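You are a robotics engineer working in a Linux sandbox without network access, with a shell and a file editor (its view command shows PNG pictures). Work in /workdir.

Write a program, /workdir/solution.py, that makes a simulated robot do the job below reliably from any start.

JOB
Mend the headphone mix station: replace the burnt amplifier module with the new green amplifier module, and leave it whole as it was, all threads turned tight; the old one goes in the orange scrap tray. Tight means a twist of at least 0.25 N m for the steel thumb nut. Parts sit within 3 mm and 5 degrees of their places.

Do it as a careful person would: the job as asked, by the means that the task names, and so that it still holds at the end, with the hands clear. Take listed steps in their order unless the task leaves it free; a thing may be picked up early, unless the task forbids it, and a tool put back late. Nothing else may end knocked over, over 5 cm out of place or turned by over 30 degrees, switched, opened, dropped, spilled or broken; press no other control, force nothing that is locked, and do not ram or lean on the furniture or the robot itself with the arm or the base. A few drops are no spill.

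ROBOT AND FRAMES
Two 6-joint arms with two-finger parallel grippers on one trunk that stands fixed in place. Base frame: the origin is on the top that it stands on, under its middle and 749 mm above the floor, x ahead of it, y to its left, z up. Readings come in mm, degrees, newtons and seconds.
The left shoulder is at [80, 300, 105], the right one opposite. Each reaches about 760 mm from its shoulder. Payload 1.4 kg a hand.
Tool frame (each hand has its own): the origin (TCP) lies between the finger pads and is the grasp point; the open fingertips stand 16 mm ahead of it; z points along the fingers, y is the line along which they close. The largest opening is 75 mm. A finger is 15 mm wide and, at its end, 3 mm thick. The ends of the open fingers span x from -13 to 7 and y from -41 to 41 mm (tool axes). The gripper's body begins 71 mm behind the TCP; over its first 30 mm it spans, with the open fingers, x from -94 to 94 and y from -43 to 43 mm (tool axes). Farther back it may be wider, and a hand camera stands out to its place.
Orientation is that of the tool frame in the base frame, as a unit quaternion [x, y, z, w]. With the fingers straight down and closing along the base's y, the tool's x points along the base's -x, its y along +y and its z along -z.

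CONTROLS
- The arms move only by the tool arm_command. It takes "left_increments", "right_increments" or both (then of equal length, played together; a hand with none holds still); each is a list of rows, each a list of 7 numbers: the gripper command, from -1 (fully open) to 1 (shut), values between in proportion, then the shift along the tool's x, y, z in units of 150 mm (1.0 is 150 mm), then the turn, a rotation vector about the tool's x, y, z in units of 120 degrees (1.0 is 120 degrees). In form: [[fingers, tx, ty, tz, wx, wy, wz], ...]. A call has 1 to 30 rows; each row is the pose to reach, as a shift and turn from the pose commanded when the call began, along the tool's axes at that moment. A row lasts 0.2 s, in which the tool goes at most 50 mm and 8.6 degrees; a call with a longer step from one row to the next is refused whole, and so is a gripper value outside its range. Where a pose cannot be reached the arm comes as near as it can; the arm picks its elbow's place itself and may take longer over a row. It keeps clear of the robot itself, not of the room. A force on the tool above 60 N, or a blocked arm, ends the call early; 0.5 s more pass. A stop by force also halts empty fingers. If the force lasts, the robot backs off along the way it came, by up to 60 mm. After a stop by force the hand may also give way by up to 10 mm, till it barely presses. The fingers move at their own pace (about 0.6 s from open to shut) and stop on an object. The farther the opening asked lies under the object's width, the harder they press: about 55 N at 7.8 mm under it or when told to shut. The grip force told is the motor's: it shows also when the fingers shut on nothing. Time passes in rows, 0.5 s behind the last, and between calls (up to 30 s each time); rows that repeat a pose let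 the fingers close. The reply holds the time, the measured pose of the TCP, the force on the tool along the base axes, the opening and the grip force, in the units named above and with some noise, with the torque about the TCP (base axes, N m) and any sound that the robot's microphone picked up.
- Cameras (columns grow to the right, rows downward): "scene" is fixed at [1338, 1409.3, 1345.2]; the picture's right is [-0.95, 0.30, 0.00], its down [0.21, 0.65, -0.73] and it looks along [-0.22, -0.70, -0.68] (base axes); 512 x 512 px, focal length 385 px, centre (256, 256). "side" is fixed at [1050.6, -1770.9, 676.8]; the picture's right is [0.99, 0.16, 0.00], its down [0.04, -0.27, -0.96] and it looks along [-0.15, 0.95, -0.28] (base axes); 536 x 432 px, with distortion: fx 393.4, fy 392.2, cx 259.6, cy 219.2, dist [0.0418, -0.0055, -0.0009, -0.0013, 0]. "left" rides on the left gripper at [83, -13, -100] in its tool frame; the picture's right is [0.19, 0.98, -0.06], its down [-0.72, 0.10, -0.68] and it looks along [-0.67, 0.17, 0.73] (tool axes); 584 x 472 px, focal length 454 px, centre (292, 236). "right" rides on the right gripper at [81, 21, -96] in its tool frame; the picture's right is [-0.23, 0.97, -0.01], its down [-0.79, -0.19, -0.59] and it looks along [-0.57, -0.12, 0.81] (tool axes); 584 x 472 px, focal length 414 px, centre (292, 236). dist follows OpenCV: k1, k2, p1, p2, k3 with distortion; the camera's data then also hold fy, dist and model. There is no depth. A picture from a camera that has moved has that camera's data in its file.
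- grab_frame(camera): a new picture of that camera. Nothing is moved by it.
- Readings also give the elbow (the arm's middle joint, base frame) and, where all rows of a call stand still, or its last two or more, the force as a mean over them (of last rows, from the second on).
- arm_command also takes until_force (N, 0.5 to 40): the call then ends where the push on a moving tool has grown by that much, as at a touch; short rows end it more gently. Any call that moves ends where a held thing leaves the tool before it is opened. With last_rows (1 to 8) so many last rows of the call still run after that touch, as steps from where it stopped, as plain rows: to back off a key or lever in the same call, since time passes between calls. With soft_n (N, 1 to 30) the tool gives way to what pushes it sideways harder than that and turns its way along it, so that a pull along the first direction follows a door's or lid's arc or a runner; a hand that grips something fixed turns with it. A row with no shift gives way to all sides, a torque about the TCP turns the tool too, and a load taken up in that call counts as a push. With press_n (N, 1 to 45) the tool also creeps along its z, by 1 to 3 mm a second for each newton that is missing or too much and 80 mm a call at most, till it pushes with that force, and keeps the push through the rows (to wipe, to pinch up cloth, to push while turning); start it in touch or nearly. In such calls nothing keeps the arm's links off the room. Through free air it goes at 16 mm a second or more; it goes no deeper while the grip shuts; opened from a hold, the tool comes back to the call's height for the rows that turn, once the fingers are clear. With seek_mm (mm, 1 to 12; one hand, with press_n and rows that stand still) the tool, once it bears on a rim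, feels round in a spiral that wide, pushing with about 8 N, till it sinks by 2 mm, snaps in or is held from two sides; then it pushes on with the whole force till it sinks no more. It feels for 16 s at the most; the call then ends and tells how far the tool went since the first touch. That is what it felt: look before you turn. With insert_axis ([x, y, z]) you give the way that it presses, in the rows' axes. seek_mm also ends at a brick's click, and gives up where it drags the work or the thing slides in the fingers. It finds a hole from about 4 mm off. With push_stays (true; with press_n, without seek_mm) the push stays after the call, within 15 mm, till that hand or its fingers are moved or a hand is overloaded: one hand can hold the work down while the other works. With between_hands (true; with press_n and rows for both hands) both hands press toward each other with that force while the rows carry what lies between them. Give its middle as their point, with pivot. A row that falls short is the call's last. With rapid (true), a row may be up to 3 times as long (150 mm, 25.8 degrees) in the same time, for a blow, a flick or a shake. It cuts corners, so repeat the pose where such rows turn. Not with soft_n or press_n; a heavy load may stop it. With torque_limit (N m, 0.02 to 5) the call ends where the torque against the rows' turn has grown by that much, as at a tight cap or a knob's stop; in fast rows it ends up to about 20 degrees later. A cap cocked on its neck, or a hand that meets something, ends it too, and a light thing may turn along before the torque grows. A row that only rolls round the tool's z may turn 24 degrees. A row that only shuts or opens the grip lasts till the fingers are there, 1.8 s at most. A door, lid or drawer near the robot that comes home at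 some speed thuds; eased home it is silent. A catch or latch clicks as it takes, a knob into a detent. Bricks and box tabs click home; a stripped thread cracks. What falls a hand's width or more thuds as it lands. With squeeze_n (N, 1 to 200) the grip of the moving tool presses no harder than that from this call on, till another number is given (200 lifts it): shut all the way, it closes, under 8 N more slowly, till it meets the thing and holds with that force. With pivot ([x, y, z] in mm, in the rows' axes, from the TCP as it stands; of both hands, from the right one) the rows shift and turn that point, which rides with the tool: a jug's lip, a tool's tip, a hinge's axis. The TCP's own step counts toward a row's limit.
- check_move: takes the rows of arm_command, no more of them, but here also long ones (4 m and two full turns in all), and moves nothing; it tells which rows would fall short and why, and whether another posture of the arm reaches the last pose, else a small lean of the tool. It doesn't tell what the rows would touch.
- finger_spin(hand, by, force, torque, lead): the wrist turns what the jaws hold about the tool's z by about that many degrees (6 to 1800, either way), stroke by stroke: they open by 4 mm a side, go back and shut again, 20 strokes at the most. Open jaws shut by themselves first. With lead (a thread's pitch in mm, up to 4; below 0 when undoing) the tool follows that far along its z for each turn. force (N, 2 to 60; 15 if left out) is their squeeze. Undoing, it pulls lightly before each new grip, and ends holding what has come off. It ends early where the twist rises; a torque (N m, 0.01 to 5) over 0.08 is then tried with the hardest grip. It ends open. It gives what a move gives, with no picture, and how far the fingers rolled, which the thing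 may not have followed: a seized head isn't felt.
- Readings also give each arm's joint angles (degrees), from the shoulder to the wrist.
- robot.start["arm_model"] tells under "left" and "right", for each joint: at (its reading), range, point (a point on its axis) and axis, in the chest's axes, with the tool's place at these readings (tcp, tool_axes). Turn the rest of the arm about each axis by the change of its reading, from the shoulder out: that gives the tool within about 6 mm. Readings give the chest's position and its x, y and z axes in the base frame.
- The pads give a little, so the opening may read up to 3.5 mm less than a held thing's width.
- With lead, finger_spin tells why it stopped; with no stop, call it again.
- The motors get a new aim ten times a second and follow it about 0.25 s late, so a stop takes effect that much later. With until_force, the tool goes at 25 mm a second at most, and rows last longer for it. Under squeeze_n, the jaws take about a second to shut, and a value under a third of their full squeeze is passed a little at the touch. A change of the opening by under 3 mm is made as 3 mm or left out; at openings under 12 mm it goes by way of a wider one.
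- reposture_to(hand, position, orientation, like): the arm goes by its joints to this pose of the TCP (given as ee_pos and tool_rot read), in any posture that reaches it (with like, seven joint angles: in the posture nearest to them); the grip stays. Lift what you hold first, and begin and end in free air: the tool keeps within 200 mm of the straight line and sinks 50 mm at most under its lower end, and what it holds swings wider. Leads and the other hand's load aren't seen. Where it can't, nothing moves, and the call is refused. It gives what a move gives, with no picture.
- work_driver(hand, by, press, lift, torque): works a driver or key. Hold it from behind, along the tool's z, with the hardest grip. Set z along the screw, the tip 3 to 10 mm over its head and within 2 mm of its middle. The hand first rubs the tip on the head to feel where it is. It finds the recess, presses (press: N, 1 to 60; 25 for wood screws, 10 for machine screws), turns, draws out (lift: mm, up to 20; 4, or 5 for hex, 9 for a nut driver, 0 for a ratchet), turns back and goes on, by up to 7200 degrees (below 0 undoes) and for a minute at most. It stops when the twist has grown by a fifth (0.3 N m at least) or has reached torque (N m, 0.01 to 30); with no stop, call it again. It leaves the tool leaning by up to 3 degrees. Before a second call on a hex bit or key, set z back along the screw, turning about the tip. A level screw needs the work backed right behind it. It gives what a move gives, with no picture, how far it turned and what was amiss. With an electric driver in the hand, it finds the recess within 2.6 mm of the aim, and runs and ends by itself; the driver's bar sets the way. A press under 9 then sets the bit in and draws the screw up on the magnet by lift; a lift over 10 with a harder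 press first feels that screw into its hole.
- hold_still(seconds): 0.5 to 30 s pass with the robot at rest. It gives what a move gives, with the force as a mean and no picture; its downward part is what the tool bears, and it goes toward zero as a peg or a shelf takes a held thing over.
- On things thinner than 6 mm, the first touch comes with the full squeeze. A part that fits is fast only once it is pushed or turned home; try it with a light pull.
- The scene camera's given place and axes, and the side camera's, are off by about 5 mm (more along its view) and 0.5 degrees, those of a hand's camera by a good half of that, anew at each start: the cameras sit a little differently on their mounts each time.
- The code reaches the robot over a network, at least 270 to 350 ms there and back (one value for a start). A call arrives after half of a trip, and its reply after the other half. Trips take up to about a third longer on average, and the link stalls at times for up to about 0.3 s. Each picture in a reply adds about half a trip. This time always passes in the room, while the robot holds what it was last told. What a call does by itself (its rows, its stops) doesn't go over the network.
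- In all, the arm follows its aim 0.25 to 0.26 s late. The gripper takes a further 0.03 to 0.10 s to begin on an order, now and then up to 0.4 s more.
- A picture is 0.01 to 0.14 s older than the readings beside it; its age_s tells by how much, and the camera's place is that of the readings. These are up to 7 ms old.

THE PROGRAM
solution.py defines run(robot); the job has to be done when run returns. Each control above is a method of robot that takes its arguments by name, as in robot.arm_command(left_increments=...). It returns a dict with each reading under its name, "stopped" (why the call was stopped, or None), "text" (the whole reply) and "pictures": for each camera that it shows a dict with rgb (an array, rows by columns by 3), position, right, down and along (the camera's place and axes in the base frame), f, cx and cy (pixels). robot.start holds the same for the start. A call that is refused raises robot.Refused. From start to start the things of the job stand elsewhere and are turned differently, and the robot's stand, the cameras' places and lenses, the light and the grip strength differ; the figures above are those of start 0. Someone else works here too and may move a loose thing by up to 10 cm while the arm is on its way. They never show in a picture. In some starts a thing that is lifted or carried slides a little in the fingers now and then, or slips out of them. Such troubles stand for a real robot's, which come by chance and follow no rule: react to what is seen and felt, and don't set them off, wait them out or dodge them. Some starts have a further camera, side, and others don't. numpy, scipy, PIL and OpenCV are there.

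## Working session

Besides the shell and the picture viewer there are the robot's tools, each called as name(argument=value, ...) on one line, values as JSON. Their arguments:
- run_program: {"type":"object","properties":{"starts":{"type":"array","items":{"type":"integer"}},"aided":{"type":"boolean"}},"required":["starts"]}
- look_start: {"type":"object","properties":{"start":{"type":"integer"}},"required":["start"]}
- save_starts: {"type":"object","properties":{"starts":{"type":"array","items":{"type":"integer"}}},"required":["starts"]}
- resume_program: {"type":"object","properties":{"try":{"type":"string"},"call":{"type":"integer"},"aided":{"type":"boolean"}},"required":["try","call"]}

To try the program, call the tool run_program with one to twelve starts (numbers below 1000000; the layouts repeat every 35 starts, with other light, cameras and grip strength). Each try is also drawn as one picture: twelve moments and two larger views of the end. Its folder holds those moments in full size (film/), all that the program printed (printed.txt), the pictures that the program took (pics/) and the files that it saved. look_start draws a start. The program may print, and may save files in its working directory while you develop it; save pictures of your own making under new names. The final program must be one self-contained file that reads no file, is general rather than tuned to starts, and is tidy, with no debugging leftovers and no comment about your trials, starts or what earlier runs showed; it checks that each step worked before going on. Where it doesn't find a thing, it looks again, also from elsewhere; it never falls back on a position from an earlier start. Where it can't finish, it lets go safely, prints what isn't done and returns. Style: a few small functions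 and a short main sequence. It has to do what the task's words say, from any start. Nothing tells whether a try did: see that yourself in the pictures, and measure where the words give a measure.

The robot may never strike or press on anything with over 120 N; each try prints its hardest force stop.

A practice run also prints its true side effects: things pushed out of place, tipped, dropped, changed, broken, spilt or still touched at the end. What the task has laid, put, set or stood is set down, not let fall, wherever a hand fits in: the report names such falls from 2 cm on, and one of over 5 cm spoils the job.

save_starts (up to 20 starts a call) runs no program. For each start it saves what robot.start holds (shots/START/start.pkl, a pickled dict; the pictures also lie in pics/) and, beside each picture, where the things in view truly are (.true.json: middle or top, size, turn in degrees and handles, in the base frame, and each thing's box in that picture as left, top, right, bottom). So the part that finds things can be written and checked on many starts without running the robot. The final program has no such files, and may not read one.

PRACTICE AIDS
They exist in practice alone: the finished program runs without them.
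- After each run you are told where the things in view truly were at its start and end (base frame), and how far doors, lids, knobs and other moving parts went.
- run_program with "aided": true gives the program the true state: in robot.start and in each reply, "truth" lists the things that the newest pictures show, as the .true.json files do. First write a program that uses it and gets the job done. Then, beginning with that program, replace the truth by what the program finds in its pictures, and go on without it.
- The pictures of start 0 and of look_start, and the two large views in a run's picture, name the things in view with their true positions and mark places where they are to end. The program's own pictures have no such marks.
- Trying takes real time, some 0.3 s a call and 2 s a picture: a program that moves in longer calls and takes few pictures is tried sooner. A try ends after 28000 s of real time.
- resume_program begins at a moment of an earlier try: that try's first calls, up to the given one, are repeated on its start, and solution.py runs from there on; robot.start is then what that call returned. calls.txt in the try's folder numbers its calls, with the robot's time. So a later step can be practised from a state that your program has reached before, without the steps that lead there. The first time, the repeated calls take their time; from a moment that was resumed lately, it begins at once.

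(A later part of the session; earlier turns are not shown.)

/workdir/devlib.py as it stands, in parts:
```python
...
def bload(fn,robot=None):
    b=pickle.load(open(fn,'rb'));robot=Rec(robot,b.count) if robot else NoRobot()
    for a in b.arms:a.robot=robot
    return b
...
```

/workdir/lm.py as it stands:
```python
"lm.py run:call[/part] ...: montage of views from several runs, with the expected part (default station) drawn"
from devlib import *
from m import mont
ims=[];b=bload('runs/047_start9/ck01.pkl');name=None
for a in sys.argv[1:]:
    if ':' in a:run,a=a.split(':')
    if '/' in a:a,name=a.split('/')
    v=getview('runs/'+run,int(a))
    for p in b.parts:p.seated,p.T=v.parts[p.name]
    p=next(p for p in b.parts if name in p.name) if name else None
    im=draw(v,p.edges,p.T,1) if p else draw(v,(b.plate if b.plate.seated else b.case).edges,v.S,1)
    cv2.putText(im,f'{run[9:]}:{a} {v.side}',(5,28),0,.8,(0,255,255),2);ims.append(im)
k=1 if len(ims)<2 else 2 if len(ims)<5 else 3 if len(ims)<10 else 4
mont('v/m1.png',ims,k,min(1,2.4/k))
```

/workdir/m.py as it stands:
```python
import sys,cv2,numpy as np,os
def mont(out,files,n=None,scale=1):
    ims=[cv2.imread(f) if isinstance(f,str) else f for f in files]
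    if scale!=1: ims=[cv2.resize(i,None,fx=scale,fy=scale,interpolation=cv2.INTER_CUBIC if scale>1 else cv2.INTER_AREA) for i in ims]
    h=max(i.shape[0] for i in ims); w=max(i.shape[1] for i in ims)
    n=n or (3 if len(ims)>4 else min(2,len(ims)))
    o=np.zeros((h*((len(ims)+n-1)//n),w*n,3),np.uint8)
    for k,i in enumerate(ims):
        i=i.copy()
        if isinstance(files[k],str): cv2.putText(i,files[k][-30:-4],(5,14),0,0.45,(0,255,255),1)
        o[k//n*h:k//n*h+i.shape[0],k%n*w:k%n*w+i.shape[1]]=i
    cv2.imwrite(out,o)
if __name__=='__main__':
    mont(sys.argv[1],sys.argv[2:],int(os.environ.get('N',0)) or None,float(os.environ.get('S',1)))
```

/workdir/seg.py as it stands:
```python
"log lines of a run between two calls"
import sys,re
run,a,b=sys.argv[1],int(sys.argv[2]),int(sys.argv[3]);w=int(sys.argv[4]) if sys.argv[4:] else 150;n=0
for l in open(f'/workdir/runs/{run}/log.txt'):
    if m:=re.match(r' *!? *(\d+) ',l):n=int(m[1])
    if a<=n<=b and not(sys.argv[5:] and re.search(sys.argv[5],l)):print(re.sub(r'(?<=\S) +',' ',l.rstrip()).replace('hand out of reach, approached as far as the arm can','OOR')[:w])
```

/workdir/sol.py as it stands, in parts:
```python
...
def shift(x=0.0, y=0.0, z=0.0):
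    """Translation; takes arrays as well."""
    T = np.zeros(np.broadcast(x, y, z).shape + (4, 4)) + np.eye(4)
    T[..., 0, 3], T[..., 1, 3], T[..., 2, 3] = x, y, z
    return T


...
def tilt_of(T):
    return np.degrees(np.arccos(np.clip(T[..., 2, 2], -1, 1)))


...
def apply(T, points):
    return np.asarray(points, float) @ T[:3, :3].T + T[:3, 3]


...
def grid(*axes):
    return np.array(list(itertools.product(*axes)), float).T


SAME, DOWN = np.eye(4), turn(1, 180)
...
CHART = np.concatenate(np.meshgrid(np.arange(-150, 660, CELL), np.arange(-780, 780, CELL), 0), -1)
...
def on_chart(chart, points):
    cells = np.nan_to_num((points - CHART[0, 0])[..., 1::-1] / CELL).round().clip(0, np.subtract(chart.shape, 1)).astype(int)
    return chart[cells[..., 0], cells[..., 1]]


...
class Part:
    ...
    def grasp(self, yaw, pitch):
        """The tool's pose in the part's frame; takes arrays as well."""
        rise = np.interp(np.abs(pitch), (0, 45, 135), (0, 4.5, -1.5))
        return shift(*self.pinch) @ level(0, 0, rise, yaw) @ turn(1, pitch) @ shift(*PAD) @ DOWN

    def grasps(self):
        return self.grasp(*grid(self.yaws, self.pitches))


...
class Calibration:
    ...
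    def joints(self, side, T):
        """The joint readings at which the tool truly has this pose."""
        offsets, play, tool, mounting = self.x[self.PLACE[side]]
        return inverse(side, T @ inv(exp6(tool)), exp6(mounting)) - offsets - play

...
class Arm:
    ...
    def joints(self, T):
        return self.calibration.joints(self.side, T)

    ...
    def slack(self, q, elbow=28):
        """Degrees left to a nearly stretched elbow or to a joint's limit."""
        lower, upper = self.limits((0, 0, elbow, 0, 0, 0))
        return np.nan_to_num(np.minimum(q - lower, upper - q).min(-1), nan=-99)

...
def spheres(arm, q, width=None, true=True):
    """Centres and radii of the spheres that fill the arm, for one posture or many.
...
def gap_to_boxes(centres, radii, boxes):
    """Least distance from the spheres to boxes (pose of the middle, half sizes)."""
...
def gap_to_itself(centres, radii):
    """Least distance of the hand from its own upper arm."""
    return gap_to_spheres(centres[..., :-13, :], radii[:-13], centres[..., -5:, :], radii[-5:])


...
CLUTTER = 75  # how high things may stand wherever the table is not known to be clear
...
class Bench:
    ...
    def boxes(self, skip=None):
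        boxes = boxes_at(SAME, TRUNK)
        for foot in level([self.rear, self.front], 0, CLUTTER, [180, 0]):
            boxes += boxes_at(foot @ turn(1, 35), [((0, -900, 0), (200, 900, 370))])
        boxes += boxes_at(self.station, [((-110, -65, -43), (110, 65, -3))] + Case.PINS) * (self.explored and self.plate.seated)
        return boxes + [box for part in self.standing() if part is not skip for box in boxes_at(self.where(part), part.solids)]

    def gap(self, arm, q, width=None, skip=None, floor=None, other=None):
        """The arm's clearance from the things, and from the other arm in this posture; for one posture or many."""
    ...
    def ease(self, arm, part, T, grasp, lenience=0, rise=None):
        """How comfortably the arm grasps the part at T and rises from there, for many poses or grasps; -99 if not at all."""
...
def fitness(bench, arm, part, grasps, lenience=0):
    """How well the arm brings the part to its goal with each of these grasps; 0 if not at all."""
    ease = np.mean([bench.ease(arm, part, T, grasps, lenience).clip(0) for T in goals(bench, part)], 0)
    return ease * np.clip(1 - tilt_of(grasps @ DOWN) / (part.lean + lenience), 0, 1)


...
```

```bash
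cd /workdir && cat devlib.py | head -60; python seg.py 053_start47 618 650 200 | head -50; ls runs/053_start47
```

```text
import sys;sys.path.insert(0,'/workdir')
import sol
from sol import *
import pickle,os,time,functools
from dev import loadrec
np.set_printoptions(suppress=True,precision=2,linewidth=220)
LOG=None
def log(*a):
    global LOG
    if LOG is None: LOG=open('log.txt','w')
    print(*a,file=LOG,flush=True)
class Rec:
    def __init__(s,robot,count=0):
        s.count=count;s._r=robot;s.start=robot.start;s.Refused=robot.Refused;s.t=0
    def __getattr__(s,n):
        f=getattr(s._r,n)
        def g(**k):
            r=f(**k);s.count+=1;s.t=r.get('t',s.t)
            odd=[l for l in r['text'].split('\n') if not l.startswith(('left_','right_','chest','t:','stops so','stopped in','every row is')) and 'joints allow' not in l] if n!='grab_frame' else []
            if n!='grab_frame' and r['stopped']:odd.append(r['stopped'])
            if odd:log('   !',s.count,[l[:260] for l in odd])
            return r
        return g
class NoRobot: count=0
def bsave(fn,b):
    r=b.arms[0].robot
    for a in b.arms:a.robot=None
    b.count=r.count;pickle.dump(b,open(fn,'wb'))
    for a in b.arms:a.robot=r
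def bload(fn,robot=None):
    b=pickle.load(open(fn,'rb'));robot=Rec(robot,b.count) if robot else NoRobot()
    for a in b.arms:a.robot=robot
    return b
def P(T): return '(%.1f %.1f %.1f y%.1f t%.1f)'%(*T[:3,3],yaw_of(T),tilt_of(T)) if T is not None else '-'
def getviews(fn):
    out=[]
    for tag,side,pic,cam,tool,w in pickle.load(open(fn,'rb')):
        v=View(pic,cam);v.tag,v.side,v.tool,v.width=tag,side,tool,w
        for h in finger_hulls(w):v.cover(apply(tool,h))
        out.append(v)
    return out
def getview(run,n):
    "a view that a traced run took at call n"
    d=pickle.load(open(f'{run}/view_{n:04d}.pkl','rb'));d['pic']['rgb']=cv2.imdecode(d['pic']['rgb'],1)
    v=View(d['pic'],d['cam']);v.__dict__.update(d)
    for h in finger_hulls(v.width):v.cover(apply(v.tool,h))
    return v
def rect(v,T,z,xr,yr,s=4,gridstep=10):
    X,Y=np.meshgrid(np.arange(xr[0],xr[1],1/s),np.arange(yr[1],yr[0],-1/s))
    uv=v.project(apply(T,np.stack([X,Y,0*X+z],-1)));im=cv2.remap(v.rgb[...,::-1].copy(),*uv.astype(np.float32).transpose(2,0,1),cv2.INTER_CUBIC)
    if gridstep:
        for x in range(-200,200,gridstep):
            for y in range(-200,200,gridstep):
                cv2.circle(im,(int((x-xr[0])*s),int((yr[1]-y)*s)),2 if x%50==0 and y%50==0 else 1,(0,0,255) if x and y else (255,255,0),-1)
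    return im
def draw(v,model,T,s=2,im=None,col=(255,0,255)):
    if im is None: im=cv2.resize(v.rgb[...,::-1],None,fx=s,fy=s,interpolation=cv2.INTER_CUBIC)
    e,uv,n=v.outline(model,inv(v.camera)@T)
    for p in uv[v.shows(uv)]:cv2.circle(im,tuple(int(x) for x in ((p+.5)*s-.5)*16),16,col,-1,cv2.LINE_AA,4)
    return im
   620 track burnt module (285.1 235.6 11.6 y-99.6 t1.2) = M0.88/60 (283.6 232.1 7.6 y-100.7 t7.3)
  620 locate burnt module = True (283.6 232.1 7.6 y-100.7 t7.3)
== 10 plug in the new module
620 t1094 > push_home new module
 620 t1094 > fetch new module
  620 t1094 > pick_up new module
    620 x plan_pick: no hand can take the new module
   620 x pick_up: no hand can take the new module
  620 x fetch: no hand can take the new module
 620 x push_home: no hand can take the new module
620 t1094 > recover
 623 t1098 > find_station
  626 sight left 0.93/445 [-0.32 0.32 0.55 0.02 0.05 0.06] moved [-0.07 0.46 0.04]
626 t1103 > push_home new module
 626 t1103 > fetch new module
  626 t1103 > pick_up new module
   626 t1103 > find new module
     629 track new module (461.4 226.6 3.1 y-168.2 t38.9) = M0.82/88 (459.5 225.4 3.7 y-168.3 t38.7)
     629 detect_near new module (461.4 226.6 3.1 y-168.2 t38.9) = M0.83/89 (459.5 225.4 3.6 y-168.3 t38.7)
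     629 track new module (459.5 225.4 3.7 y-168.3 t38.7) = M0.83/89 (459.5 225.4 3.6 y-168.3 t38.7)
     629 track new module (459.5 225.4 3.6 y-168.3 t38.7) = M0.82/88 (459.6 225.3 3.5 y-168.3 t38.7)
     634 track new module (461.4 226.6 3.1 y-168.2 t38.9) = M0.60/60 (460.1 225.8 3.4 y-168.4 t37.6)
     634 detect_near new module (461.4 226.6 3.1 y-168.2 t38.9) = M0.60/60 (460.1 225.8 3.4 y-168.4 t37.5)
     634 track new module (459.5 225.4 3.7 y-168.3 t38.7) = M0.83/89 (459.5 225.4 3.6 y-168.3 t38.7)
     634 track new module (459.5 225.4 3.7 y-168.3 t38.7) = M0.60/65 (460.3 225.7 3.1 y-168.1 t37.6)
     634 track new module (459.5 225.4 3.6 y-168.3 t38.7) = M0.82/88 (459.6 225.3 3.5 y-168.3 t38.7)
     634 track new module (459.5 225.4 3.6 y-168.3 t38.7) = M0.60/65 (460.3 225.7 3.0 y-168.1 t37.6)
     637 track new module (461.4 226.6 3.1 y-168.2 t38.9) = M0.84/91 (456.0 223.0 4.4 y-168.5 t40.7)
     637 detect_near new module (461.4 226.6 3.1 y-168.2 t38.9) = M0.84/91 (456.0 223.1 4.2 y-168.5 t40.6)
     637 track new module (459.5 225.4 3.7 y-168.3 t38.7) = M0.83/89 (459.5 225.4 3.6 y-168.3 t38.7)
     637 track new module (459.5 225.4 3.7 y-168.3 t38.7) = M0.60/65 (460.3 225.7 3.1 y-168.1 t37.6)
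     637 track new module (459.5 225.4 3.7 y-168.3 t38.7) = M0.84/91 (456.0 223.0 4.4 y-168.5 t40.7)
     637 track new module (459.5 225.4 3.6 y-168.3 t38.7) = M0.82/88 (459.6 225.3 3.5 y-168.3 t38.7)
     637 track new module (459.5 225.4 3.6 y-168.3 t38.7) = M0.60/65 (460.3 225.7 3.0 y-168.1 t37.6)
     637 track new module (459.5 225.4 3.6 y-168.3 t38.7) = M0.83/90 (456.0 223.1 4.2 y-168.5 t40.6)
     637 track new module (456.0 223.0 4.4 y-168.5 t40.7) = M0.83/89 (459.5 225.4 3.7 y-168.3 t38.7)
     637 track new module (456.0 223.0 4.4 y-168.5 t40.7) = M0.58/63 (460.2 224.7 1.7 y-171.3 t40.5)
     637 track new module (456.0 223.0 4.4 y-168.5 t40.7) = M0.84/91 (456.0 223.0 4.4 y-168.5 t40.7)
     637 track new module (456.0 223.1 4.2 y-168.5 t40.6) = M0.83/89 (459.5 225.4 3.9 y-168.3 t38.8)
     637 track new module (456.0 223.1 4.2 y-168.5 t40.6) = M0.58/63 (460.1 224.7 1.8 y-171.3 t40.5)
     637 track new module (456.0 223.1 4.2 y-168.5 t40.6) = M0.83/90 (456.0 223.1 4.2 y-168.5 t40.6)
    637 confirm new module (461.4 226.6 3.1 y-168.2 t38.9) = True cpu4
    637 x plan_pick: no hand can take the new module
   637 x pick_up: no hand can take the new module
  637 x fetch: no hand can take the new module
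 637 x push_home: no hand can take the new module
637 t1125 > recover
 640 t1130 > find_station
  643 sight left 0.92/385 [ 0.48 -1.11 0.31 -0.41 0.06 -0.11] moved [0.23 0.09 0.01]
643 t1134 > push_home new module
calls.txt
ck00.pkl
ck01.pkl
ck02.pkl
ck03.pkl
ck04.pkl
ck05.pkl
ck06.pkl
ck07.pkl
ck08.pkl
ck09.pkl
ck10.pkl
ckfail.pkl
film
film.png
joints.txt
log.txt
pics
printed.txt
solution.py
view_0001.pkl
view_0002.pkl
view_0007.pkl
view_0010.pkl
view_0013.pkl
view_0016.pkl
view_0021.pkl
view_0026.pkl
view_0029.pkl
view_0032.pkl
view_0037.pkl
view_0040.pkl
view_0047.pkl
view_0054.pkl
view_0059.pkl
view_0066.pkl
view_0069.pkl
view_0072.pkl
view_0077.pkl
view_0080.pkl
view_0083.pkl
view_0088.pkl
view_0091.pkl
view_0094.pkl
view_0097.pkl
view_0100.pkl
view_0105.pkl
view_0108.pkl
view_0114.pkl
view_0118.pkl
view_0120.pkl
view_0126.pkl
view_0143.pkl
view_0150.pkl
view_0157.pkl
view_0161.pkl
view_0165.pkl
view_0169.pkl
view_0173.pkl
view_0185.pkl
view_0190.pkl
view_0197.pkl
view_0203.pkl
view_0207.pkl
view_0210.pkl
view_0214.pkl
view_0229.pkl
view_0234.pkl
view_0242.pkl
view_0246.pkl
view_0250.pkl
view_0252.pkl
view_0256.pkl
view_0268.pkl
view_0273.pkl
view_0281.pkl
view_0285.pkl
view_0290.pkl
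view_0293.pkl
view_0297.pkl
view_0313.pkl
view_0318.pkl
view_0326.pkl
view_0332.pkl
view_0335.pkl
view_0339.pkl
view_0343.pkl
view_0363.pkl
view_0366.pkl
view_0369.pkl
view_0372.pkl
view_0376.pkl
view_0380.pkl
view_0386.pkl
view_0392.pkl
view_0398.pkl
view_0404.pkl
view_0410.pkl
view_0416.pkl
view_0426.pkl
view_0429.pkl
view_0436.pkl
view_0442.pkl
view_0445.pkl
view_0447.pkl
view_0451.pkl
view_0471.pkl
view_0474.pkl
view_0476.pkl
view_0479.pkl
view_0483.pkl
view_0486.pkl
view_0492.pkl
view_0497.pkl
view_0503.pkl
view_0510.pkl
view_0516.pkl
view_0522.pkl
view_0529.pkl
view_0532.pkl
view_0539.pkl
view_0545.pkl
view_0550.pkl
view_0555.pkl
view_0560.pkl
view_0563.pkl
view_0571.pkl
view_0577.pkl
view_0581.pkl
view_0584.pkl
view_0590.pkl
view_0603.pkl
view_0610.pkl
view_0612.pkl
view_0620.pkl
view_0626.pkl
view_0629.pkl
view_0634.pkl
view_0637.pkl
view_0643.pkl
view_0646.pkl
view_0649.pkl
view_0655.pkl
view_0658.pkl
view_0661.pkl
view_0667.pkl
view_0670.pkl
view_0675.pkl
view_0680.pkl
view_0686.pkl
view_0689.pkl
view_0692.pkl
view_0698.pkl
view_0701.pkl
view_0706.pkl
view_0712.pkl
```

```bash
cd /workdir && cat src/f_bench.py
```

```text
# ------------------------------------------------------------------ the bench

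REST = {"left": np.array([15, -30, 110, 70, 0, 0.]), "right": np.array([-15, -30, 110, 70, 0, 0.])}
TRUNK = [((-50, -50, -30), (50, 50, 110)), ((-72, -16, 0), (12, 16, 800))]
CLUTTER = 75  # how high things may stand wherever the table is not known to be clear


def boxes_at(T, solids):
    return [(T @ shift(*np.add(low, high) / 2), np.subtract(high, low) / 2) for low, high in solids]


class Bench:
    """What is known of the table and the things on it, and the arms' ways among them."""

    def __init__(self, robot):
        self.calibration = Calibration()
        self.arms = left, right = [Arm(robot, side, self.calibration) for side in SHOULDER]
        left.other, right.other = right, left
        self.knobs = [Knob(name + " knob", colour, shift(x, y, 1)) for (name, colour), (x, y, _) in zip(KNOB_COLOURS.items(), SHAFTS)]
        self.nuts = [Nut(name + " thumb nut", (45, 45, 50), shift(*at)) for name, at in zip(("left", "right"), STUDS)]
        self.old, self.new = Module("burnt module", (50, 35, 18), True), Module("new module", (30, 130, 55), False)
        self.case, self.plate, self.tray = Case(), Plate(), Tray("scrap tray", (205, 105, 40), seated=False)
        self.plate.fittings = self.knobs + self.nuts
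        self.small = [self.old, self.new, *self.plate.fittings]
        self.parts = [self.case, self.plate, self.tray, *self.small]
        self.explored = False
        self.top, self.bare = np.zeros((2, *CHART.shape[:2]), bool)  # where the table is, and where it is bare
        self.reserved = np.zeros_like(self.bare)  # kept free for the faceplate
        self.admitted, self.leeway = np.zeros_like(self.bare), np.zeros(self.bare.shape)  # see admit
        self.rear, self.front = -15, 470  # beyond these lines there may be boards that lean outward
        self.caution = 0  # grows with each failure of a step, and so widens margins and varies choices
        self.random = np.random.default_rng(0)

    @property
    def station(self):
        return self.calibration.station

    @property
    def table(self):
        return self.station[2, 3] - PLATE_TOP if self.explored else -5

    def hand_with(self, part):
        return next((arm for arm in self.arms if arm.part is part), None)

    def where(self, part):
        if part.seated:
            return self.station @ part.home @ shift(z=part.rise)
        arm = self.hand_with(part)
        return arm.tool @ inv(arm.grasp) if arm else part.T

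    def lose(self, part):
        """Notes that a part has come loose somewhere below where it was."""
        part.T, part.seated, part.astray = self.where(part), False, True
        part.T[2, 3] = self.table
        if arm := self.hand_with(part):
            arm.part = None

    def footprint(self, part, T=None):
        cells = (apply(self.where(part) if T is None else T, part.corners) - CHART[0, 0])[:, :2] / CELL
        return cv2.fillConvexPoly(np.zeros(self.bare.shape, np.uint8), cv2.convexHull(np.int32(cells.round())), 1) > 0

    def admit(self, part, radius):
        """Lets the hands come down around a part that has been found; leeway is the distance from where they may not."""
        corners = apply(self.where(part), part.corners)
        self.rear, self.front = min(self.rear, corners[:, 0].min() - 100), max(self.front, corners[:, 0].max() + 40)
        self.admitted |= norm((CHART - corners.mean(0))[..., :2]) < radius
        self.leeway = room_in(cv2.morphologyEx(np.uint8(self.admitted | self.bare), cv2.MORPH_CLOSE, np.ones((15, 15))))

    def standing(self):
        """The parts that lie or sit at a known place, in the open."""
        inside = [self.case, self.old, self.new] * self.plate.seated
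        return [part for part in self.parts * self.explored
                if not self.hand_with(part) and (part not in inside if part.seated else part.T is not None)]

    def boxes(self, skip=None):
        boxes = boxes_at(SAME, TRUNK)
        for foot in level([self.rear, self.front], 0, CLUTTER, [180, 0]):
            boxes += boxes_at(foot @ turn(1, 35), [((0, -900, 0), (200, 900, 370))])
        boxes += boxes_at(self.station, [((-110, -65, -43), (110, 65, -3))] + Case.PINS) * (self.explored and self.plate.seated)
        return boxes + [box for part in self.standing() if part is not skip for box in boxes_at(self.where(part), part.solids)]

    def gap(self, arm, q, width=None, skip=None, floor=None, other=None):
        """The arm's clearance from the things, and from the other arm in this posture; for one posture or many."""
        centres, radii = spheres(arm, q, width)
        gaps = [gap_to_itself(centres, radii)]
        centres, radii = centres[..., :-3, :], radii[:-3]
        below = np.minimum(np.hypot(on_chart(self.leeway, centres), np.maximum(centres[..., 2] - CLUTTER, 0)),
                           centres[..., 2] - (self.table if floor is None else floor))
        gaps += [gap_to_boxes(centres, radii, self.boxes(skip)), (below - radii).min(-1)]
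        if other is not None:
            gaps += [gap_to_spheres(centres, radii, *spheres(arm.other, other)) - 4, self.guard(arm, q, width, other)]
        return np.nan_to_num(np.min(gaps, 0), nan=-99)

    def guard(self, arm, q, width, other):
        """The arm's clearance from the rest of the robot, as the robot's own guard sees it."""
        (centres, radii), others = (sparse(*spheres(*args, true=False)) for args in ((arm, q, width), (arm.other, other)))
        trunk = gap_to_boxes(centres, radii, boxes_at(SAME, TRUNK))
        return np.min([gap_to_itself(centres, radii) + 6, trunk, gap_to_spheres(centres, radii, *others)], 0) - self.caution

    def route(self, arm, goal, margin):
        """Waypoints of a clear way to a posture, or None: a low arch, or else what two random trees find as they grow together."""
        ends, gap = np.array([arm.q, goal]), functools.partial(self.gap, arm, other=arm.other.q)
        end_gaps, least_slack = gap(ends), min(arm.slack(ends).min() - .1, 1)

        def advance(a, b):
            q = np.linspace(a, b, int(np.abs(b - a).max() / 1.5) + 2)
            wanted = np.minimum((end_gaps - 1.5 + .35 * np.abs(q[:, None] - ends).max(-1)).min(-1), margin)
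            for k in range(0, len(q), 16):
                bad = (gap(q[k:k + 16]) < wanted[k:k + 16]) | (arm.slack(q[k:k + 16]) < least_slack)
                if bad.any():
                    return q[max(k + bad.argmax() - 3, 0)]
            return b

        def grow(tree, aim):
            branch = tree[norm((np.array([path[-1] for path in tree]) - aim) * (1, 1, 1, .6, .5, .3)).argmin()]
            tree.append(branch + [advance(branch[-1], aim)])
            return tree[-1]

        for path in arm.arches(goal) if arm.part else ():
            if np.isfinite(path).all() and all(np.array_equal(advance(a, b), b) for a, b in itertools.pairwise(path)):
                return path[1:]
        trees = [[[end]] for end in ends]
        for k in range(200):
            aim = trees[k % 2][-1 if k % 3 else self.random.integers(len(trees[k % 2]))][-1]
            if k:
                aims = aim + self.random.normal((0, -2, 0, 0, 0, 0), 4 + k % 5 * min(k, 4), (24, 6))
                aim = aims[np.argmax(np.minimum(gap(aims), 90) - 99 * (arm.slack(aims) < 2))]
            first = grow(trees[k % 2], aim)
            second = grow(trees[1 - k % 2], first[-1])
            if np.array_equal(first[-1], second[-1]):
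                path = (first + second[-2::-1])[::1 - k % 2 * 2]
                for _ in range(30 * (k > 0)):
                    i, pull = self.random.integers(1, len(path) - 1), self.random.choice([.3, .6, 1])
                    q = path[i] + pull * ((path[i - 1] + path[i + 1]) / 2 - path[i])
                    if all(np.array_equal(advance(path[j], q), q) for j in (i - 1, i + 1)):
                        path[i:i + 1] = [] if pull == 1 and len(path) > 3 else [q]
                return path[1:]

    def travel(self, arm, goal):
        for margin in (25, 35, 25, 14) * int(self.gap(arm, goal, other=arm.other.q) > -1):
            if arm.adrift:
                arm.anchor()
            with contextlib.suppress(OutOfReach):
                if waypoints := self.route(arm, goal, margin):
                    return arm.follow(waypoints)
            if self.guard(arm, arm.q, None, arm.other.q) < 20 or arm.slack(arm.command) < 0:
                self.back_away(arm)
        raise OutOfReach(f"the {arm.side} arm finds no clear way")

    def back_away(self, arm):
        """Takes a short step that widens the arm's clearance."""
        steps = self.random.normal(0, 1.5, (200, 6))
        merit = sum(self.gap(arm, arm.q + share * steps, other=arm.other.q) for share in (.3, .6, 1))
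        with contextlib.suppress(OutOfReach):
            arm.send([arm.q + arm.sag(arm.q) + steps[np.argmax(merit + 20 * np.minimum(arm.slack(arm.q + steps), 1))]])

    def rest(self, arm):
        if np.abs(arm.q - REST[arm.side]).max() > 5:
            self.travel(arm, REST[arm.side])

    def go(self, arm, T):
        """Brings the tool to a pose, with the other arm out of the way."""
        self.rest(arm.other)
        self.travel(arm, arm.joints(T))

    def ease(self, arm, part, T, grasp, lenience=0, rise=None):
        """How comfortably the arm grasps the part at T and rises from there, for many poses or grasps; -99 if not at all."""
        low, high = (arm.joints(shift(z=z) @ T @ grasp).reshape(-1, 6) for z in (0, rise or part.hover))
        room = np.minimum(arm.slack(low), arm.slack(high)) - 3 + lenience
        ok = np.flatnonzero(room > 0)
        floor = apply(T.reshape(-1, 4, 4)[0], part.corners)[:, 2].min()
        gap, guard = np.full((2, len(low)), -99.)
        gap[ok] = np.minimum(*(self.gap(arm, q[ok], part.opening, part, floor) for q in (low, high))) + lenience
        guard[ok] = np.minimum(*(self.guard(arm, q[ok], part.opening, REST[arm.other.side]) for q in (low, high))) + lenience - 6
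        return np.where((gap > 0) & (guard > 8), np.minimum(room, 12) + np.minimum(gap, 4) + np.minimum(guard, 30) / 3, -99)
```

```bash
cd /workdir && python lm.py 053_start47:629/new 053_start47:637/new 2>&1 | tail -3; cat > x.py <<'E'
from devlib import *
b=bload('runs/053_start47/ck10.pkl')
p=b.new;print(p.T,b.table,b.front)
G=grid(p.yaws,p.pitches).T
for arm in b.arms[:1]:
    for (y,pi),g in zip(G,p.grasps()):
        T=p.T@g
        q=arm.joints(T);q2=arm.joints(shift(z=38)@T)
        fl=apply(p.T,p.corners)[:,2].min()
        print(arm.side,y,pi,'ytilt %.2f'%T[2,1],'tilt %.0f'%tilt_of(T@DOWN),'z',T[:3,2],'slack',np.round(arm.slack(q),1),np.round(arm.slack(q2),1),'gap',b.gap(arm,q[None],p.opening,p,fl),b.gap(arm,q2[None],p.opening,p,fl),'ease',b.ease(arm,p,p.T,g[None]),'fit',fitness(b,arm,p,g[None]),q.round())
E
OMP_NUM_THREADS=1 python x.py | grep -v 'ytilt -\?0.[5-9]'
```

```text
[[ -0.76   0.2    0.62 461.36]
 [ -0.16  -0.98   0.12 226.6 ]
 [  0.63  -0.01   0.78   3.12]
 [  0.     0.     0.     1.  ]] -2.3350515044822373 530.5888260119136
left 0.0 0.0 ytilt -0.01 tilt 39 z [-0.62 -0.12 -0.78] slack -99.0 -99.0 gap [-99.] [-99.] ease [-99.] fit [14.73] [ -5.  nan  nan  nan  11. 168.]
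left 0.0 -12.0 ytilt -0.01 tilt 51 z [-0.76 -0.15 -0.63] slack -99.0 -99.0 gap [-99.] [-99.] ease [-99.] fit [0.] [ -4.  nan  nan  nan  13. 171.]
left 0.0 12.0 ytilt -0.01 tilt 27 z [-0.45 -0.08 -0.89] slack -46.5 -46.5 gap [-63.15] [-41.36] ease [-99.] fit [13.03] [ -7.  56.  46. 106.   9. 165.]
left 0.0 -25.0 ytilt -0.01 tilt 64 z [-0.88 -0.17 -0.44] slack -99.0 -99.0 gap [-99.] [-99.] ease [-99.] fit [0.] [ -3.  nan  nan  nan  15. 175.]
left 0.0 25.0 ytilt -0.01 tilt 14 z [-0.24 -0.04 -0.97] slack -43.3 -43.3 gap [-33.94] [-12.15] ease [-99.] fit [7.34] [ -8.  40.  72.  84.   5. 161.]
left 0.0 -45.0 ytilt -0.01 tilt 84 z [-0.97 -0.2  -0.11] slack -99.0 -99.0 gap [-99.] [-99.] ease [-99.] fit [0.] [ -2.  nan  nan  nan  15. 181.]
left 0.0 45.0 ytilt -0.01 tilt 6 z [ 0.1   0.03 -0.99] slack -39.4 -39.4 gap [13.04] [34.84] ease [-99.] fit [0.] [-12.  23. 101.  54.  -3. 157.]
left 0.0 -90.0 ytilt -0.01 tilt 129 z [-0.76 -0.16  0.63] slack -99.0 -99.0 gap [-99.] [-99.] ease [-99.] fit [0.] [  -2.   nan   nan   nan   12. -168.]
left 0.0 90.0 ytilt -0.01 tilt 51 z [ 0.76  0.16 -0.63] slack -41.3 -41.4 gap [-8.25] [14.13] ease [-99.] fit [0.] [-21.  15. 147. -25. -26. 159.]
left 0.0 -135.0 ytilt -0.01 tilt 174 z [-0.1  -0.03  0.99] slack -99.0 -99.0 gap [-99.] [-99.] ease [-99.] fit [0.] [  -6.   nan   nan   nan    2. -159.]
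left 0.0 135.0 ytilt -0.01 tilt 96 z [0.97 0.2  0.11] slack -58.3 -58.3 gap [-99.68] [-62.1] ease [-99.] fit [0.] [ -22.   73.  139. -127.  -35. -173.]
left 180.0 0.0 ytilt 0.01 tilt 39 z [-0.62 -0.12 -0.78] slack -99.0 -99.0 gap [-99.] [-99.] ease [-99.] fit [22.73] [ -3.  nan  nan  nan  10. -10.]
left 180.0 -12.0 ytilt 0.01 tilt 27 z [-0.45 -0.08 -0.89] slack -99.0 -99.0 gap [-99.] [-99.] ease [-99.] fit [17.33] [ -4.  nan  nan  nan   8. -13.]
left 180.0 12.0 ytilt 0.01 tilt 51 z [-0.76 -0.15 -0.63] slack -99.0 -99.0 gap [-99.] [-99.] ease [-99.] fit [0.] [-2. nan nan nan 12. -8.]
left 180.0 -25.0 ytilt 0.01 tilt 14 z [-0.24 -0.04 -0.97] slack -99.0 -99.0 gap [-99.] [-99.] ease [-99.] fit [7.94] [ -5.  nan  nan  nan   4. -15.]
left 180.0 25.0 ytilt 0.01 tilt 64 z [-0.88 -0.17 -0.44] slack -99.0 -99.0 gap [-99.] [-99.] ease [-99.] fit [0.] [-2. nan nan nan 14. -5.]
left 180.0 -45.0 ytilt 0.01 tilt 6 z [ 0.1   0.03 -0.99] slack 22.9 14.7 gap [-15.01] [6.79] ease [-99.] fit [0.] [ -7.  40.  72.  65.  -2. -18.]
left 180.0 45.0 ytilt 0.01 tilt 84 z [-0.97 -0.2  -0.11] slack -99.0 -99.0 gap [-99.] [-99.] ease [-99.] fit [0.] [-2. nan nan nan 15.  1.]
left 180.0 -90.0 ytilt 0.01 tilt 51 z [ 0.76  0.16 -0.63] slack 15.6 20.1 gap [-4.71] [21.12] ease [-99.] fit [0.] [-16.  10. 131.  -6. -22. -16.]
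left 180.0 90.0 ytilt 0.01 tilt 129 z [-0.76 -0.16  0.63] slack -99.0 -99.0 gap [-99.] [-99.] ease [-99.] fit [0.] [-4. nan nan nan 14. 13.]
left 180.0 -135.0 ytilt 0.01 tilt 96 z [0.97 0.2  0.11] slack -31.6 -21.7 gap [-94.22] [-56.22] ease [-99.] fit [0.] [ -23.   49.  153. -116.  -36.    7.]
left 180.0 135.0 ytilt 0.01 tilt 174 z [-0.1  -0.03  0.99] slack -120.8 -108.2 gap [-290.12] [-250.72] ease [-99.] fit [0.] [ -9. 130.  19. 209.   3.  25.]
```

View /workdir/v/m1.png

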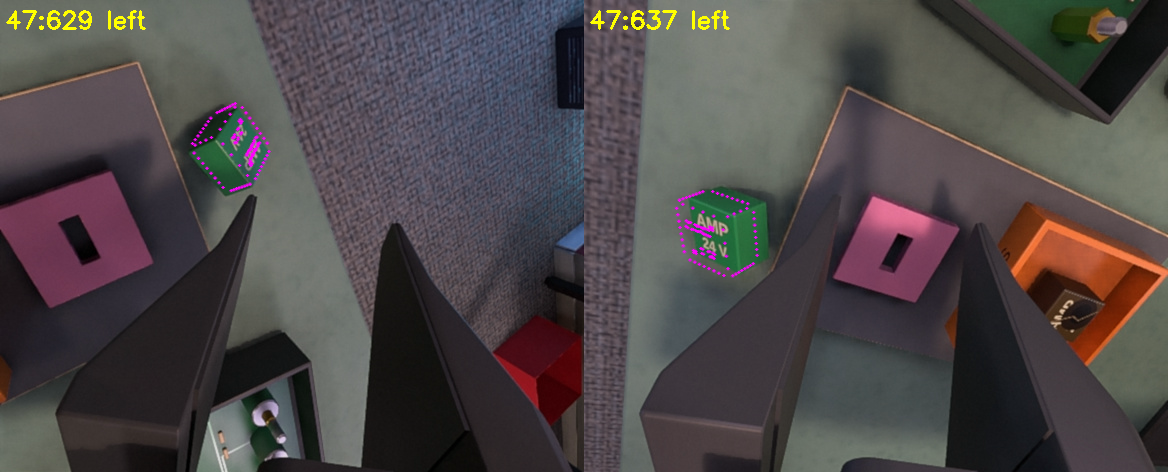

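```bash
cd /workdir && cat src/e_arm.py
```

```text
# ------------------------------------------------------------------ the arms


class Trouble(Exception):
    """A step did not work."""


class OutOfReach(Trouble):
    """The robot would not take a pose."""


def above(T, height):
    """A pose of the tool, moved upward within the plane of the fingers."""
    up = (0, 0, 1) - T[:3, 1] * T[2, 1]
    return shift(*height * up / norm(up)) @ T


class Arm:
    """One arm, driven by its joints so that their friction and softness can be allowed for."""

    def __init__(self, robot, side, calibration):
        self.robot, self.side, self.calibration = robot, side, calibration
        self.other = self.q = self.table_hue = None
        self.part = self.grasp = None  # what it holds, and the tool's pose in that part's frame
        self.note(robot.start)
        self.command, self.opening, self.stuck = self.q, 75.0, False
        self.adrift = False  # whether the robot's own command is known only roughly, as after a stop
        self.given_mount = inv(forward(side, self.q)) @ camera_pose(robot.start["pictures"][side])
        self.mount = self.given_mount
        # Each joint trails its command by an offset plus a friction band in the direction of travel.
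        self.lag = np.c_[np.zeros(6), [.2, .65, .45, .55, .45, .3]]
        self.lag_spread = np.tile(np.diag([.5, .2]) ** 2, (6, 1, 1))

    def note(self, reply):
        """Takes in the readings; the tool's position refines the rounded joint angles."""
        self.angles, mirror = list(reply[self.side + "_joint angles"]), -np.sign(SHOULDER[self.side][1])
        q = (np.delete(self.angles, 2) - (0, 0, 0, 0, 90, 0)) * (mirror, 1, 1, 1, mirror, mirror)
        off = reply[self.side + "_ee_pos"] - forward(self.side, q)[:3, 3]
        self.note_posture(q + np.degrees(off @ np.linalg.pinv(1000 * jacobian(self.side, q))))
        self.width, self.force = reply[self.side + "_width"], np.array(reply[self.side + "_contact_force"])

    def note_posture(self, q):
        if self.q is not None and np.abs(q - self.q).max() > .1:
            self.calibration.moved(self.side, q - self.q)
        self.q = q

    @property
    def tool(self):
        return self.calibration.tool(self.side, self.q)

    @property
    def holds(self):
        return self.part is not None and self.width > max(self.part.width - 7, self.opening + 2)

    def joints(self, T):
        return self.calibration.joints(self.side, T)

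    def limits(self, margin):
        """The joints' lower and upper limits, which bind both their read and their true angles."""
        error = 1.4 * self.calibration.offsets(self.side)
        return LOWER - error.clip(max=0) + margin, UPPER - error.clip(min=0) - margin

    def slack(self, q, elbow=28):
        """Degrees left to a nearly stretched elbow or to a joint's limit."""
        lower, upper = self.limits((0, 0, elbow, 0, 0, 0))
        return np.nan_to_num(np.minimum(q - lower, upper - q).min(-1), nan=-99)

    def call(self, rows, command, opening, checked=False, **options):
        """Sends rows that end at this posture and opening; checked ones only if the robot would reach them all."""
        rows = {self.side + "_increments": rows}
        try:
            if checked and "fall short" in self.robot.check_move(**rows)["text"]:
                raise OutOfReach(f"the {self.side} arm would not reach")
            reply = self.robot.arm_command(**rows, **options)
        except self.robot.Refused as refusal:
            raise Trouble(f"a move of the {self.side} arm was refused: {refusal}") from refusal
        self.command, self.opening, short, before = command, opening, "out of reach" in reply["text"], self.other.q
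        self.note(reply)
        self.other.note(reply)
        if reply["stopped"] or short:  # the robot has set the command to the reading of that moment
            self.command, self.adrift = self.q, True
        if reply["stopped"]:
            self.other.command, self.other.adrift = before, True
        elif short:
            raise OutOfReach(f"the {self.side} arm cannot reach")
        return reply

    def anchor(self):
        """Tells the robot to stay where it is, by an absolute pose, so that its command is known again."""
        command = np.clip(self.q + self.sag(self.q), LOWER, UPPER)
        T = forward(self.side, command)
        with contextlib.suppress(self.robot.Refused):
            reply = self.robot.reposture_to(hand=self.side, position=T[:3, 3].tolist(), like=self.angles,
                                            orientation=Rotation.from_matrix(T[:3, :3]).as_quat().tolist())
            self.note(reply)
            self.command, self.adrift = command, bool(reply["stopped"])

    def send(self, postures, openings=None, **options):
        """Commands these postures in turn, with more rows wherever a step is too long for one."""
        path, widths = [self.command], [self.opening]
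        longest = np.array([45, 8.2]) * (3 if "rapid" in options else 1)
        for q, opening in zip(postures, itertools.repeat(self.opening) if openings is None else openings):
            step = log6(inv(forward(self.side, path[-1])) @ forward(self.side, q))
            rows = int((norm(step.reshape(2, 3)) / longest).max()) + 1
            path += list(np.linspace(path[-1], q, rows + 1)[1:])
            widths += [opening] * rows
        poses, reply = forward(self.side, np.array(path)), None
        for part in np.array_split(np.arange(1, len(path)), (len(path) + 28) // 30):
            steps = np.array([log6(inv(poses[part[0] - 1]) @ poses[k]) for k in part])
            for before, step in itertools.pairwise(steps):
                if norm(step[3:] - before[3:]) > 180:
                    step[3:] *= 1 - 360 / norm(step[3:])
            rows = np.c_[1 - np.array(widths)[part] / 37.5, steps[:, :3] / 150, steps[:, 3:] / 120].tolist()
            if (reply := self.call(rows, path[part[-1]], widths[part[-1]], **options))["stopped"]:
                break
        return reply

    def bend(self, newtons, q, point=None, recoil_upright=False):
        """How far the joints give while a point of the tool, or the held part, pushes down (or pulls up).

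        With recoil_upright the force leans a little, so that a sudden release sends the tool straight up.
        """
        J = jacobian(self.side, q, inv(self.grasp)[:3, 3] if point is None else point)
        force = (np.linalg.inv(np.swapaxes(J, -1, -2) / STIFFNESS @ J) if recoil_upright else np.eye(3))[..., 2:]
        return np.degrees(-newtons * (J @ force)[..., 0] / force[..., 2, :] / STIFFNESS)

    def sag(self, q):
        """How far the command has to lie off a posture in which the arm rests with what it holds."""
        return self.lag[:, 0] + (self.bend(-self.part.weight, q) if self.part else 0)

    def aims(self, path, lead=0):
        """The commands under which the joints follow a path, from its second posture on."""
        way = np.sign(np.diff(path, axis=0)) * (np.ptp(path, axis=0) > .04)
        return path[1:] + self.sag(path[1:]) + np.maximum(.9 * self.lag[:, 1], lead * way) * way

    def follow(self, waypoints, pace=35, free=True, lead=0):
        """Moves through joint waypoints at about pace mm a row, slowing at sharp corners and at the end."""
        points = np.array([self.q, *waypoints])
        steps = np.array([log6(inv(a) @ b) * (1, 1, 1, 5, 5, 5) for a, b in itertools.pairwise(forward(self.side, points))])
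        distance = np.cumsum(np.r_[0, np.maximum(norm(steps.reshape(-1, 2, 3)).max(1), 1e-6)])
        legs = np.diff(points, axis=0) / (norm(np.diff(points, axis=0))[:, None] + 1e-9)
        stops = np.r_[0, distance[1:-1][(legs[1:] * legs[:-1]).sum(1) < .85], distance[-1]]
        marks = [0]
        for a, b in itertools.pairwise(stops):
            t = np.linspace(0, 1, int(1.3 * (b - a) / pace) + 3)[1:]
            marks += list(a + (t + t * t * (3 - 2 * t)) / 2 * (b - a))
        path = np.array([np.interp(marks, distance, c) for c in points.T]).T
        reply = self.send(self.aims(path, lead), checked=distance[-1] > 20)
        if reply["stopped"]:
            raise Trouble(f"the {self.side} arm was stopped: {reply['stopped']}")
        self.stuck = np.abs(self.q - points[0]) < .13
        if free and not self.adrift:
            self.learn_lag(np.diff(points, axis=0), self.q - points[0])

    def learn_lag(self, legs, moved):
        """Learns from how far each joint has stopped behind its command."""
        behind = np.abs(self.command - self.q - self.sag(self.q)).max()
        self.adrift = behind > 2.4
        if behind > 4:
            raise Trouble(f"the {self.side} arm is held up")
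        self.lag_spread[:, 0, 0] += 2e-4 * np.abs(legs).sum(0).max() + 1e-3
        self.lag_spread[:, 1, 1] += 2e-4
        way = np.sign(np.where(self.stuck | (len(legs) > 1), legs[-1] * (np.abs(legs[-1]) > .04), moved))
        for k in np.flatnonzero(way):
            h, P = np.array([1, way[k]]), self.lag_spread[k]
            surprise = (self.command - self.q - self.sag(self.q))[k] - way[k] * self.lag[k, 1]
            if not self.stuck[k] or surprise * way[k] > 0:
                gain = P @ h / (h @ P @ h + .14 ** 2)
                self.lag[k] += gain * surprise
                self.lag_spread[k] = P - np.outer(gain, h @ P)
        self.lag = self.lag.clip((-1.8, .05), (1.8, 2))

    def straight(self, T, pace=12, free=True):
        """Moves the tool along a straight line."""
        start = self.tool
        step = log6(inv(start) @ T)
        shares = np.linspace(0, 1, int(max(norm(step[:3]) / 25, norm(step[3:]) / 8)) + 2)[1:]
        waypoints = self.joints(np.array([start @ exp6(share * step) for share in shares]))
        if self.slack(waypoints, elbow=17).min() < -1.5:
            raise OutOfReach(f"the {self.side} arm cannot reach")
        self.follow(waypoints, pace, free)

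    def arches(self, goal):
        """Ways to a posture that go up, across and down; the lowest first, and straight across before curved."""
        tools = self.calibration.tool(self.side, np.linspace(self.q, goal, 5))
        x, y, z = tools[:, :3, 3].T
        for top, straight in itertools.product(max(z[0], z[-1]) + np.arange(2, 75, 9), (1, 0, -.7)):
            moves = shift(*(straight * (np.linspace(c[0], c[-1], 5) - c) for c in (x, y)), top - z)
            yield [self.q, *self.joints(moves @ tools).clip(*self.limits(1.5)), goal]

    def miss(self, T):
        """How far the tool is from a pose; height and angles count less than level distance."""
        off = (self.tool - T)[:3, 3]
        return max(norm(off[:2]), .5 * abs(off[2]), .7 * norm(log6(inv(self.tool) @ T)[3:]))

    def nudge(self, off, tolerance):
        """Turns the joints that are off by more than matters, if any; one that has stuck is led further than before."""
        if not np.isfinite(off).all():
            raise OutOfReach(f"the {self.side} arm cannot reach")
        off = off * (np.abs(off) * np.maximum(np.radians(1000 * norm(jacobian(self.side, self.q))), 1) > tolerance)
        if off.any():
            self.follow([self.q + off], lead=self.stuck * (self.command - self.q - self.sag(self.q)))
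        return off.any()

    def settle(self, T, tolerance):
        for _ in range(5):
            if self.miss(T) > tolerance:
                self.nudge(self.joints(T) - self.q, .35 * tolerance)

    def dip(self, depth):
        """The turn of the shoulder alone that lowers the tool this far."""
        return np.eye(6)[1] * np.degrees(-depth / 1000 / jacobian(self.side, self.q)[1, 2])

    def trim(self, T, tolerance):
        """Corrects the wrist, if need be, so that a dip brings the held part to a pose."""
        held = self.tool @ inv(self.grasp)
        J = jacobian(self.side, self.q, inv(self.grasp)[:3, 3])[[1, 3, 4]]
        _, pitch, swing = np.degrees(np.linalg.solve(1000 * J.T, (T - held)[:3, 3]))
        return self.nudge(np.array([0, 0, 0, pitch, swing, yaw_of(inv(self.tool) @ T @ self.grasp)]), tolerance)

    def grip(self, *openings):
        """Moves the fingers to these openings in turn."""
        self.call([[1 - opening / 37.5] + [0] * 6 for opening in openings], self.command, openings[-1])

    def relax(self):
        """Takes the force out of the arm, where it is."""
        self.send([self.q + self.lag[:, 0]])

    def rise(self, height, free=True):
        """Lifts the tool by this much, or by as much as is in reach."""
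        for share in (1, .7, .4):
            with contextlib.suppress(OutOfReach):
                return self.straight(shift(z=share * height) @ self.tool, free=free)

    def push(self, newtons, q, *load, **options):
        """Eases into the push that bend describes, with the arm at the posture q."""
        bend = self.bend(newtons, q, *load, **options)
        goal = q + self.lag[:, 0] + bend + np.clip(bend, -self.lag[:, 1], self.lag[:, 1])
        rows = int(np.abs((goal - self.command) * STIFFNESS).max() / 130) + 1
        return self.send(np.linspace(self.command, goal, rows + 1)[1:])

    def view(self, picture):
        view = View(picture, self.tool @ self.mount)
        for hull in finger_hulls(self.width):
            view.cover(apply(self.tool, hull))
        return view

    def look(self):
        picture = self.robot.grab_frame(camera=self.side)["pictures"][self.side]
        read = camera_pose(picture) @ inv(self.given_mount)
        if norm((read - forward(self.side, self.q))[:3, 3]) > 1:
            self.note_posture(inverse(self.side, read))
        return self.view(picture)

    def find_camera(self, views):
        """Finds the camera's true place on the hand from the outlines of the fingers."""
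        model, matches = finger_edges(self.width), []
        for view in [View(view.picture, self.given_mount) for view in views]:
            matches.append(view.fit(model, view.slide(model, SAME, 24)[1], [3, 3, 3, .05, .05, .05], (10, 8, 5, 3, 3), SAME))
        best = sorted(matches, key=lambda match: match.share)[-3:]
        self.mount = shift(*-np.median([match.T[:3, 3] for match in best], 0)) @ self.given_mount


# Spheres (x, y, z, radius) that fill a finger, the hand and the links down to the shoulder.
FINGER = np.array([(x, y, z, r) for z, y, r, xs in (
    (12.5, 1, 3.3, (-4, 3.5)), (4, 2, 3.5, (-10, -3, 3.5)), (-5, 3, 4, (-16, -6, 3)), (-15, 4, 5, (-23, -10, 2)),
    (-28, 7, 8, (-31, -16, 0)), (-46, 11, 12, (-48, -27, -5)), (-60, 13, 14, (-76, -50, -28, -6))) for x in xs])
HAND = np.array([(x, y, -84, 17) for x in (-78, -45, -10) for y in (-28, 0, 28)]
                + [(-44, 0, z, 31) for z in (-112, -140, -166)] + [(x, 0, -105, 17) for x in (-5, 22, 48)])
LINK_SPHERES = {3: np.array([(-67, 0, 84, 35), (-67, 0, 54, 35), (0, 0, 26, 45)]),
                2: np.array([(-53, 0, 245, 50), (-56, 0, 180, 38), (-56, 0, 125, 40), (-35, 0, 65, 58), (0, 0, 5, 60)]),
                1: np.array([(0, 0, 205, 46), (0, 0, 150, 46), (0, 0, 90, 46), (0, 0, 35, 48), (0, 0, -20, 56)])}


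def spheres(arm, q, width=None, true=True):
    """Centres and radii of the spheres that fill the arm, for one posture or many.

    With a width the hand is empty and that far open; else it is as now, with what it holds.
    They lie where the arm truly is, or else where the robot's own collision guard takes it to be.
    """
    laden, width = width is None, arm.width if width is None else width
    F = frames(arm.side, q + true * arm.calibration.offsets(arm.side), arm.calibration.mounting(arm.side) if true else SAME)
    groups = [(F[6], (FINGER + (0, width / 2, 0, 0)) * (1, s, 1, 1)) for s in (-1, 1)]
    groups += [(F[6], np.vstack([HAND, [*(arm.mount[:3, 3] + (-3, 0, -8)), 26]]))]
    for low, high in arm.part.solids[:1] if arm.part and laden else ():
        points = grid(*[np.linspace(a, b, int((b - a) / 32) + 2) for a, b in zip(low, high)]).T
        groups.append((F[6], np.c_[apply(inv(arm.grasp), points), np.full(len(points), 2)]))
    groups += [(F[k], balls) for k, balls in LINK_SPHERES.items()]
    centres = [balls[:, :3] @ np.swapaxes(T[..., :3, :3], -1, -2) + T[..., None, :3, 3] for T, balls in groups]
    return np.concatenate(centres, -2), np.concatenate([balls[:, 3] for _, balls in groups])


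def sparse(centres, radii):
    """Enough of an arm's spheres to keep it off the other arm."""
    some = np.r_[0:2 * len(FINGER):3, 2 * len(FINGER):len(radii)]
    return centres[..., some, :], radii[some]


def gap_to_boxes(centres, radii, boxes):
    """Least distance from the spheres to boxes (pose of the middle, half sizes)."""
    gap = np.full(centres.shape[:-2], 999.)
    for T, half in boxes:
        outside = np.abs(apply(inv(T), centres)) - half
        gap = np.minimum(gap, (norm(np.maximum(outside, 0)) + np.minimum(outside.max(-1), 0) - radii).min(-1))
    return gap


def gap_to_spheres(centres, radii, others, other_radii):
    square = (centres ** 2).sum(-1)[..., None] + (others ** 2).sum(-1)[..., None, :] - 2 * centres @ np.swapaxes(others, -1, -2)
    return (np.sqrt(np.maximum(square, 0)) - radii[:, None] - other_radii).min((-1, -2))


def gap_to_itself(centres, radii):
    """Least distance of the hand from its own upper arm."""
    return gap_to_spheres(centres[..., :-13, :], radii[:-13], centres[..., -5:, :], radii[-5:])
```

```bash
cd /workdir && cat > x.py <<'E'
from devlib import *
b=bload('runs/053_start47/ck10.pkl')
p=b.new;arm=b.arms[0]
fl=apply(p.T,p.corners)[:,2].min()
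for pi in range(-35,-95,-5):
    T=p.T@p.grasp(180,pi);q=arm.joints(T)
    if not np.isfinite(q).all():continue
    c,r=spheres(arm,q,p.opening);s=gap_to_itself(c,r);c,r=c[:-3],r[:-3]
    un=np.hypot(on_chart(b.leeway,c),np.maximum(c[:,2]-CLUTTER,0))-r
    bx=[float(gap_to_boxes(c,r,[x])) for x in b.boxes(p)]
    print(pi,'slack',arm.slack(q).round(1),'self',s.round(1),'unknown',un.min().round(1),c[un.argmin()],r[un.argmin()],'floor',(c[:,2]-r-fl).min().round(1),'boxes',round(min(bx),1),np.argmin(bx),'ease',b.ease(arm,p,p.T,p.grasp(180,pi)[None]))
im=np.dstack([b.bare*255,b.admitted*160,b.top*120]).astype(np.uint8)
cv2.imwrite('v/m1.png',cv2.resize(im,None,fx=2,fy=2,interpolation=0));print(im.shape,CHART[0,0],CHART[-1,-1])
E
OMP_NUM_THREADS=1 python x.py; grep -n "admit(" src/*.py
```

```text
-35 slack 6.3 self 144.6 unknown 7.5 [545.06 279.1   84.62] 14.0 floor 16.5 boxes -32.4 3 ease [-99.]
-40 slack 14.9 self 160.5 unknown 13.3 [553.69 208.31  90.93] 14.0 floor 17.1 boxes -23.8 3 ease [-99.]
-45 slack 22.9 self 176.1 unknown 22.1 [547.56 206.97  97.49] 14.0 floor 17.1 boxes -15.0 3 ease [-99.]
-50 slack 30.7 self 191.9 unknown 31.4 [540.42 205.44 102.8 ] 14.0 floor 16.5 boxes -6.1 3 ease [-99.]
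-55 slack 38.3 self 204.1 unknown 38.6 [532.83 203.83 107.47] 14.0 floor 15.9 boxes 2.8 3 ease [24.79]
-60 slack 45.8 self 213.6 unknown 46.2 [524.84 202.14 111.46] 14.0 floor 15.3 boxes 11.6 3 ease [26.]
-65 slack 44.9 self 218.9 unknown 54.4 [516.51 200.4  114.75] 14.0 floor 14.8 boxes 20.3 3 ease [26.]
-70 slack 38.5 self 222.6 unknown 61.3 [507.91 198.61 117.29] 14.0 floor 14.2 boxes 28.8 3 ease [26.]
-75 slack 32.4 self 221.2 unknown 65.3 [484.51 196.19  91.32] 12.0 floor 13.7 boxes 23.7 26 ease [26.]
-80 slack 26.6 self 217.8 unknown 71.2 [464.64 260.51  91.99] 12.0 floor 13.3 boxes 12.3 26 ease [26.]
-85 slack 20.9 self 216.0 unknown 75.2 [458.12 259.19  91.3 ] 12.0 floor 12.8 boxes 2.1 26 ease [24.1]
-90 slack 15.6 self 210.0 unknown 78.6 [451.67 257.88  90.05] 12.0 floor 9.3 boxes -4.7 26 ease [-99.]
(520, 270, 3) [-150 -780    0] [657 777   0]
src/f_bench.py:62:    def admit(self, part, radius):
src/g_seeing.py:135:            bench.admit(part, 90 + 1.3 * part.patch[1])
src/g_seeing.py:260:        bench.admit(bench.case, 190)
```

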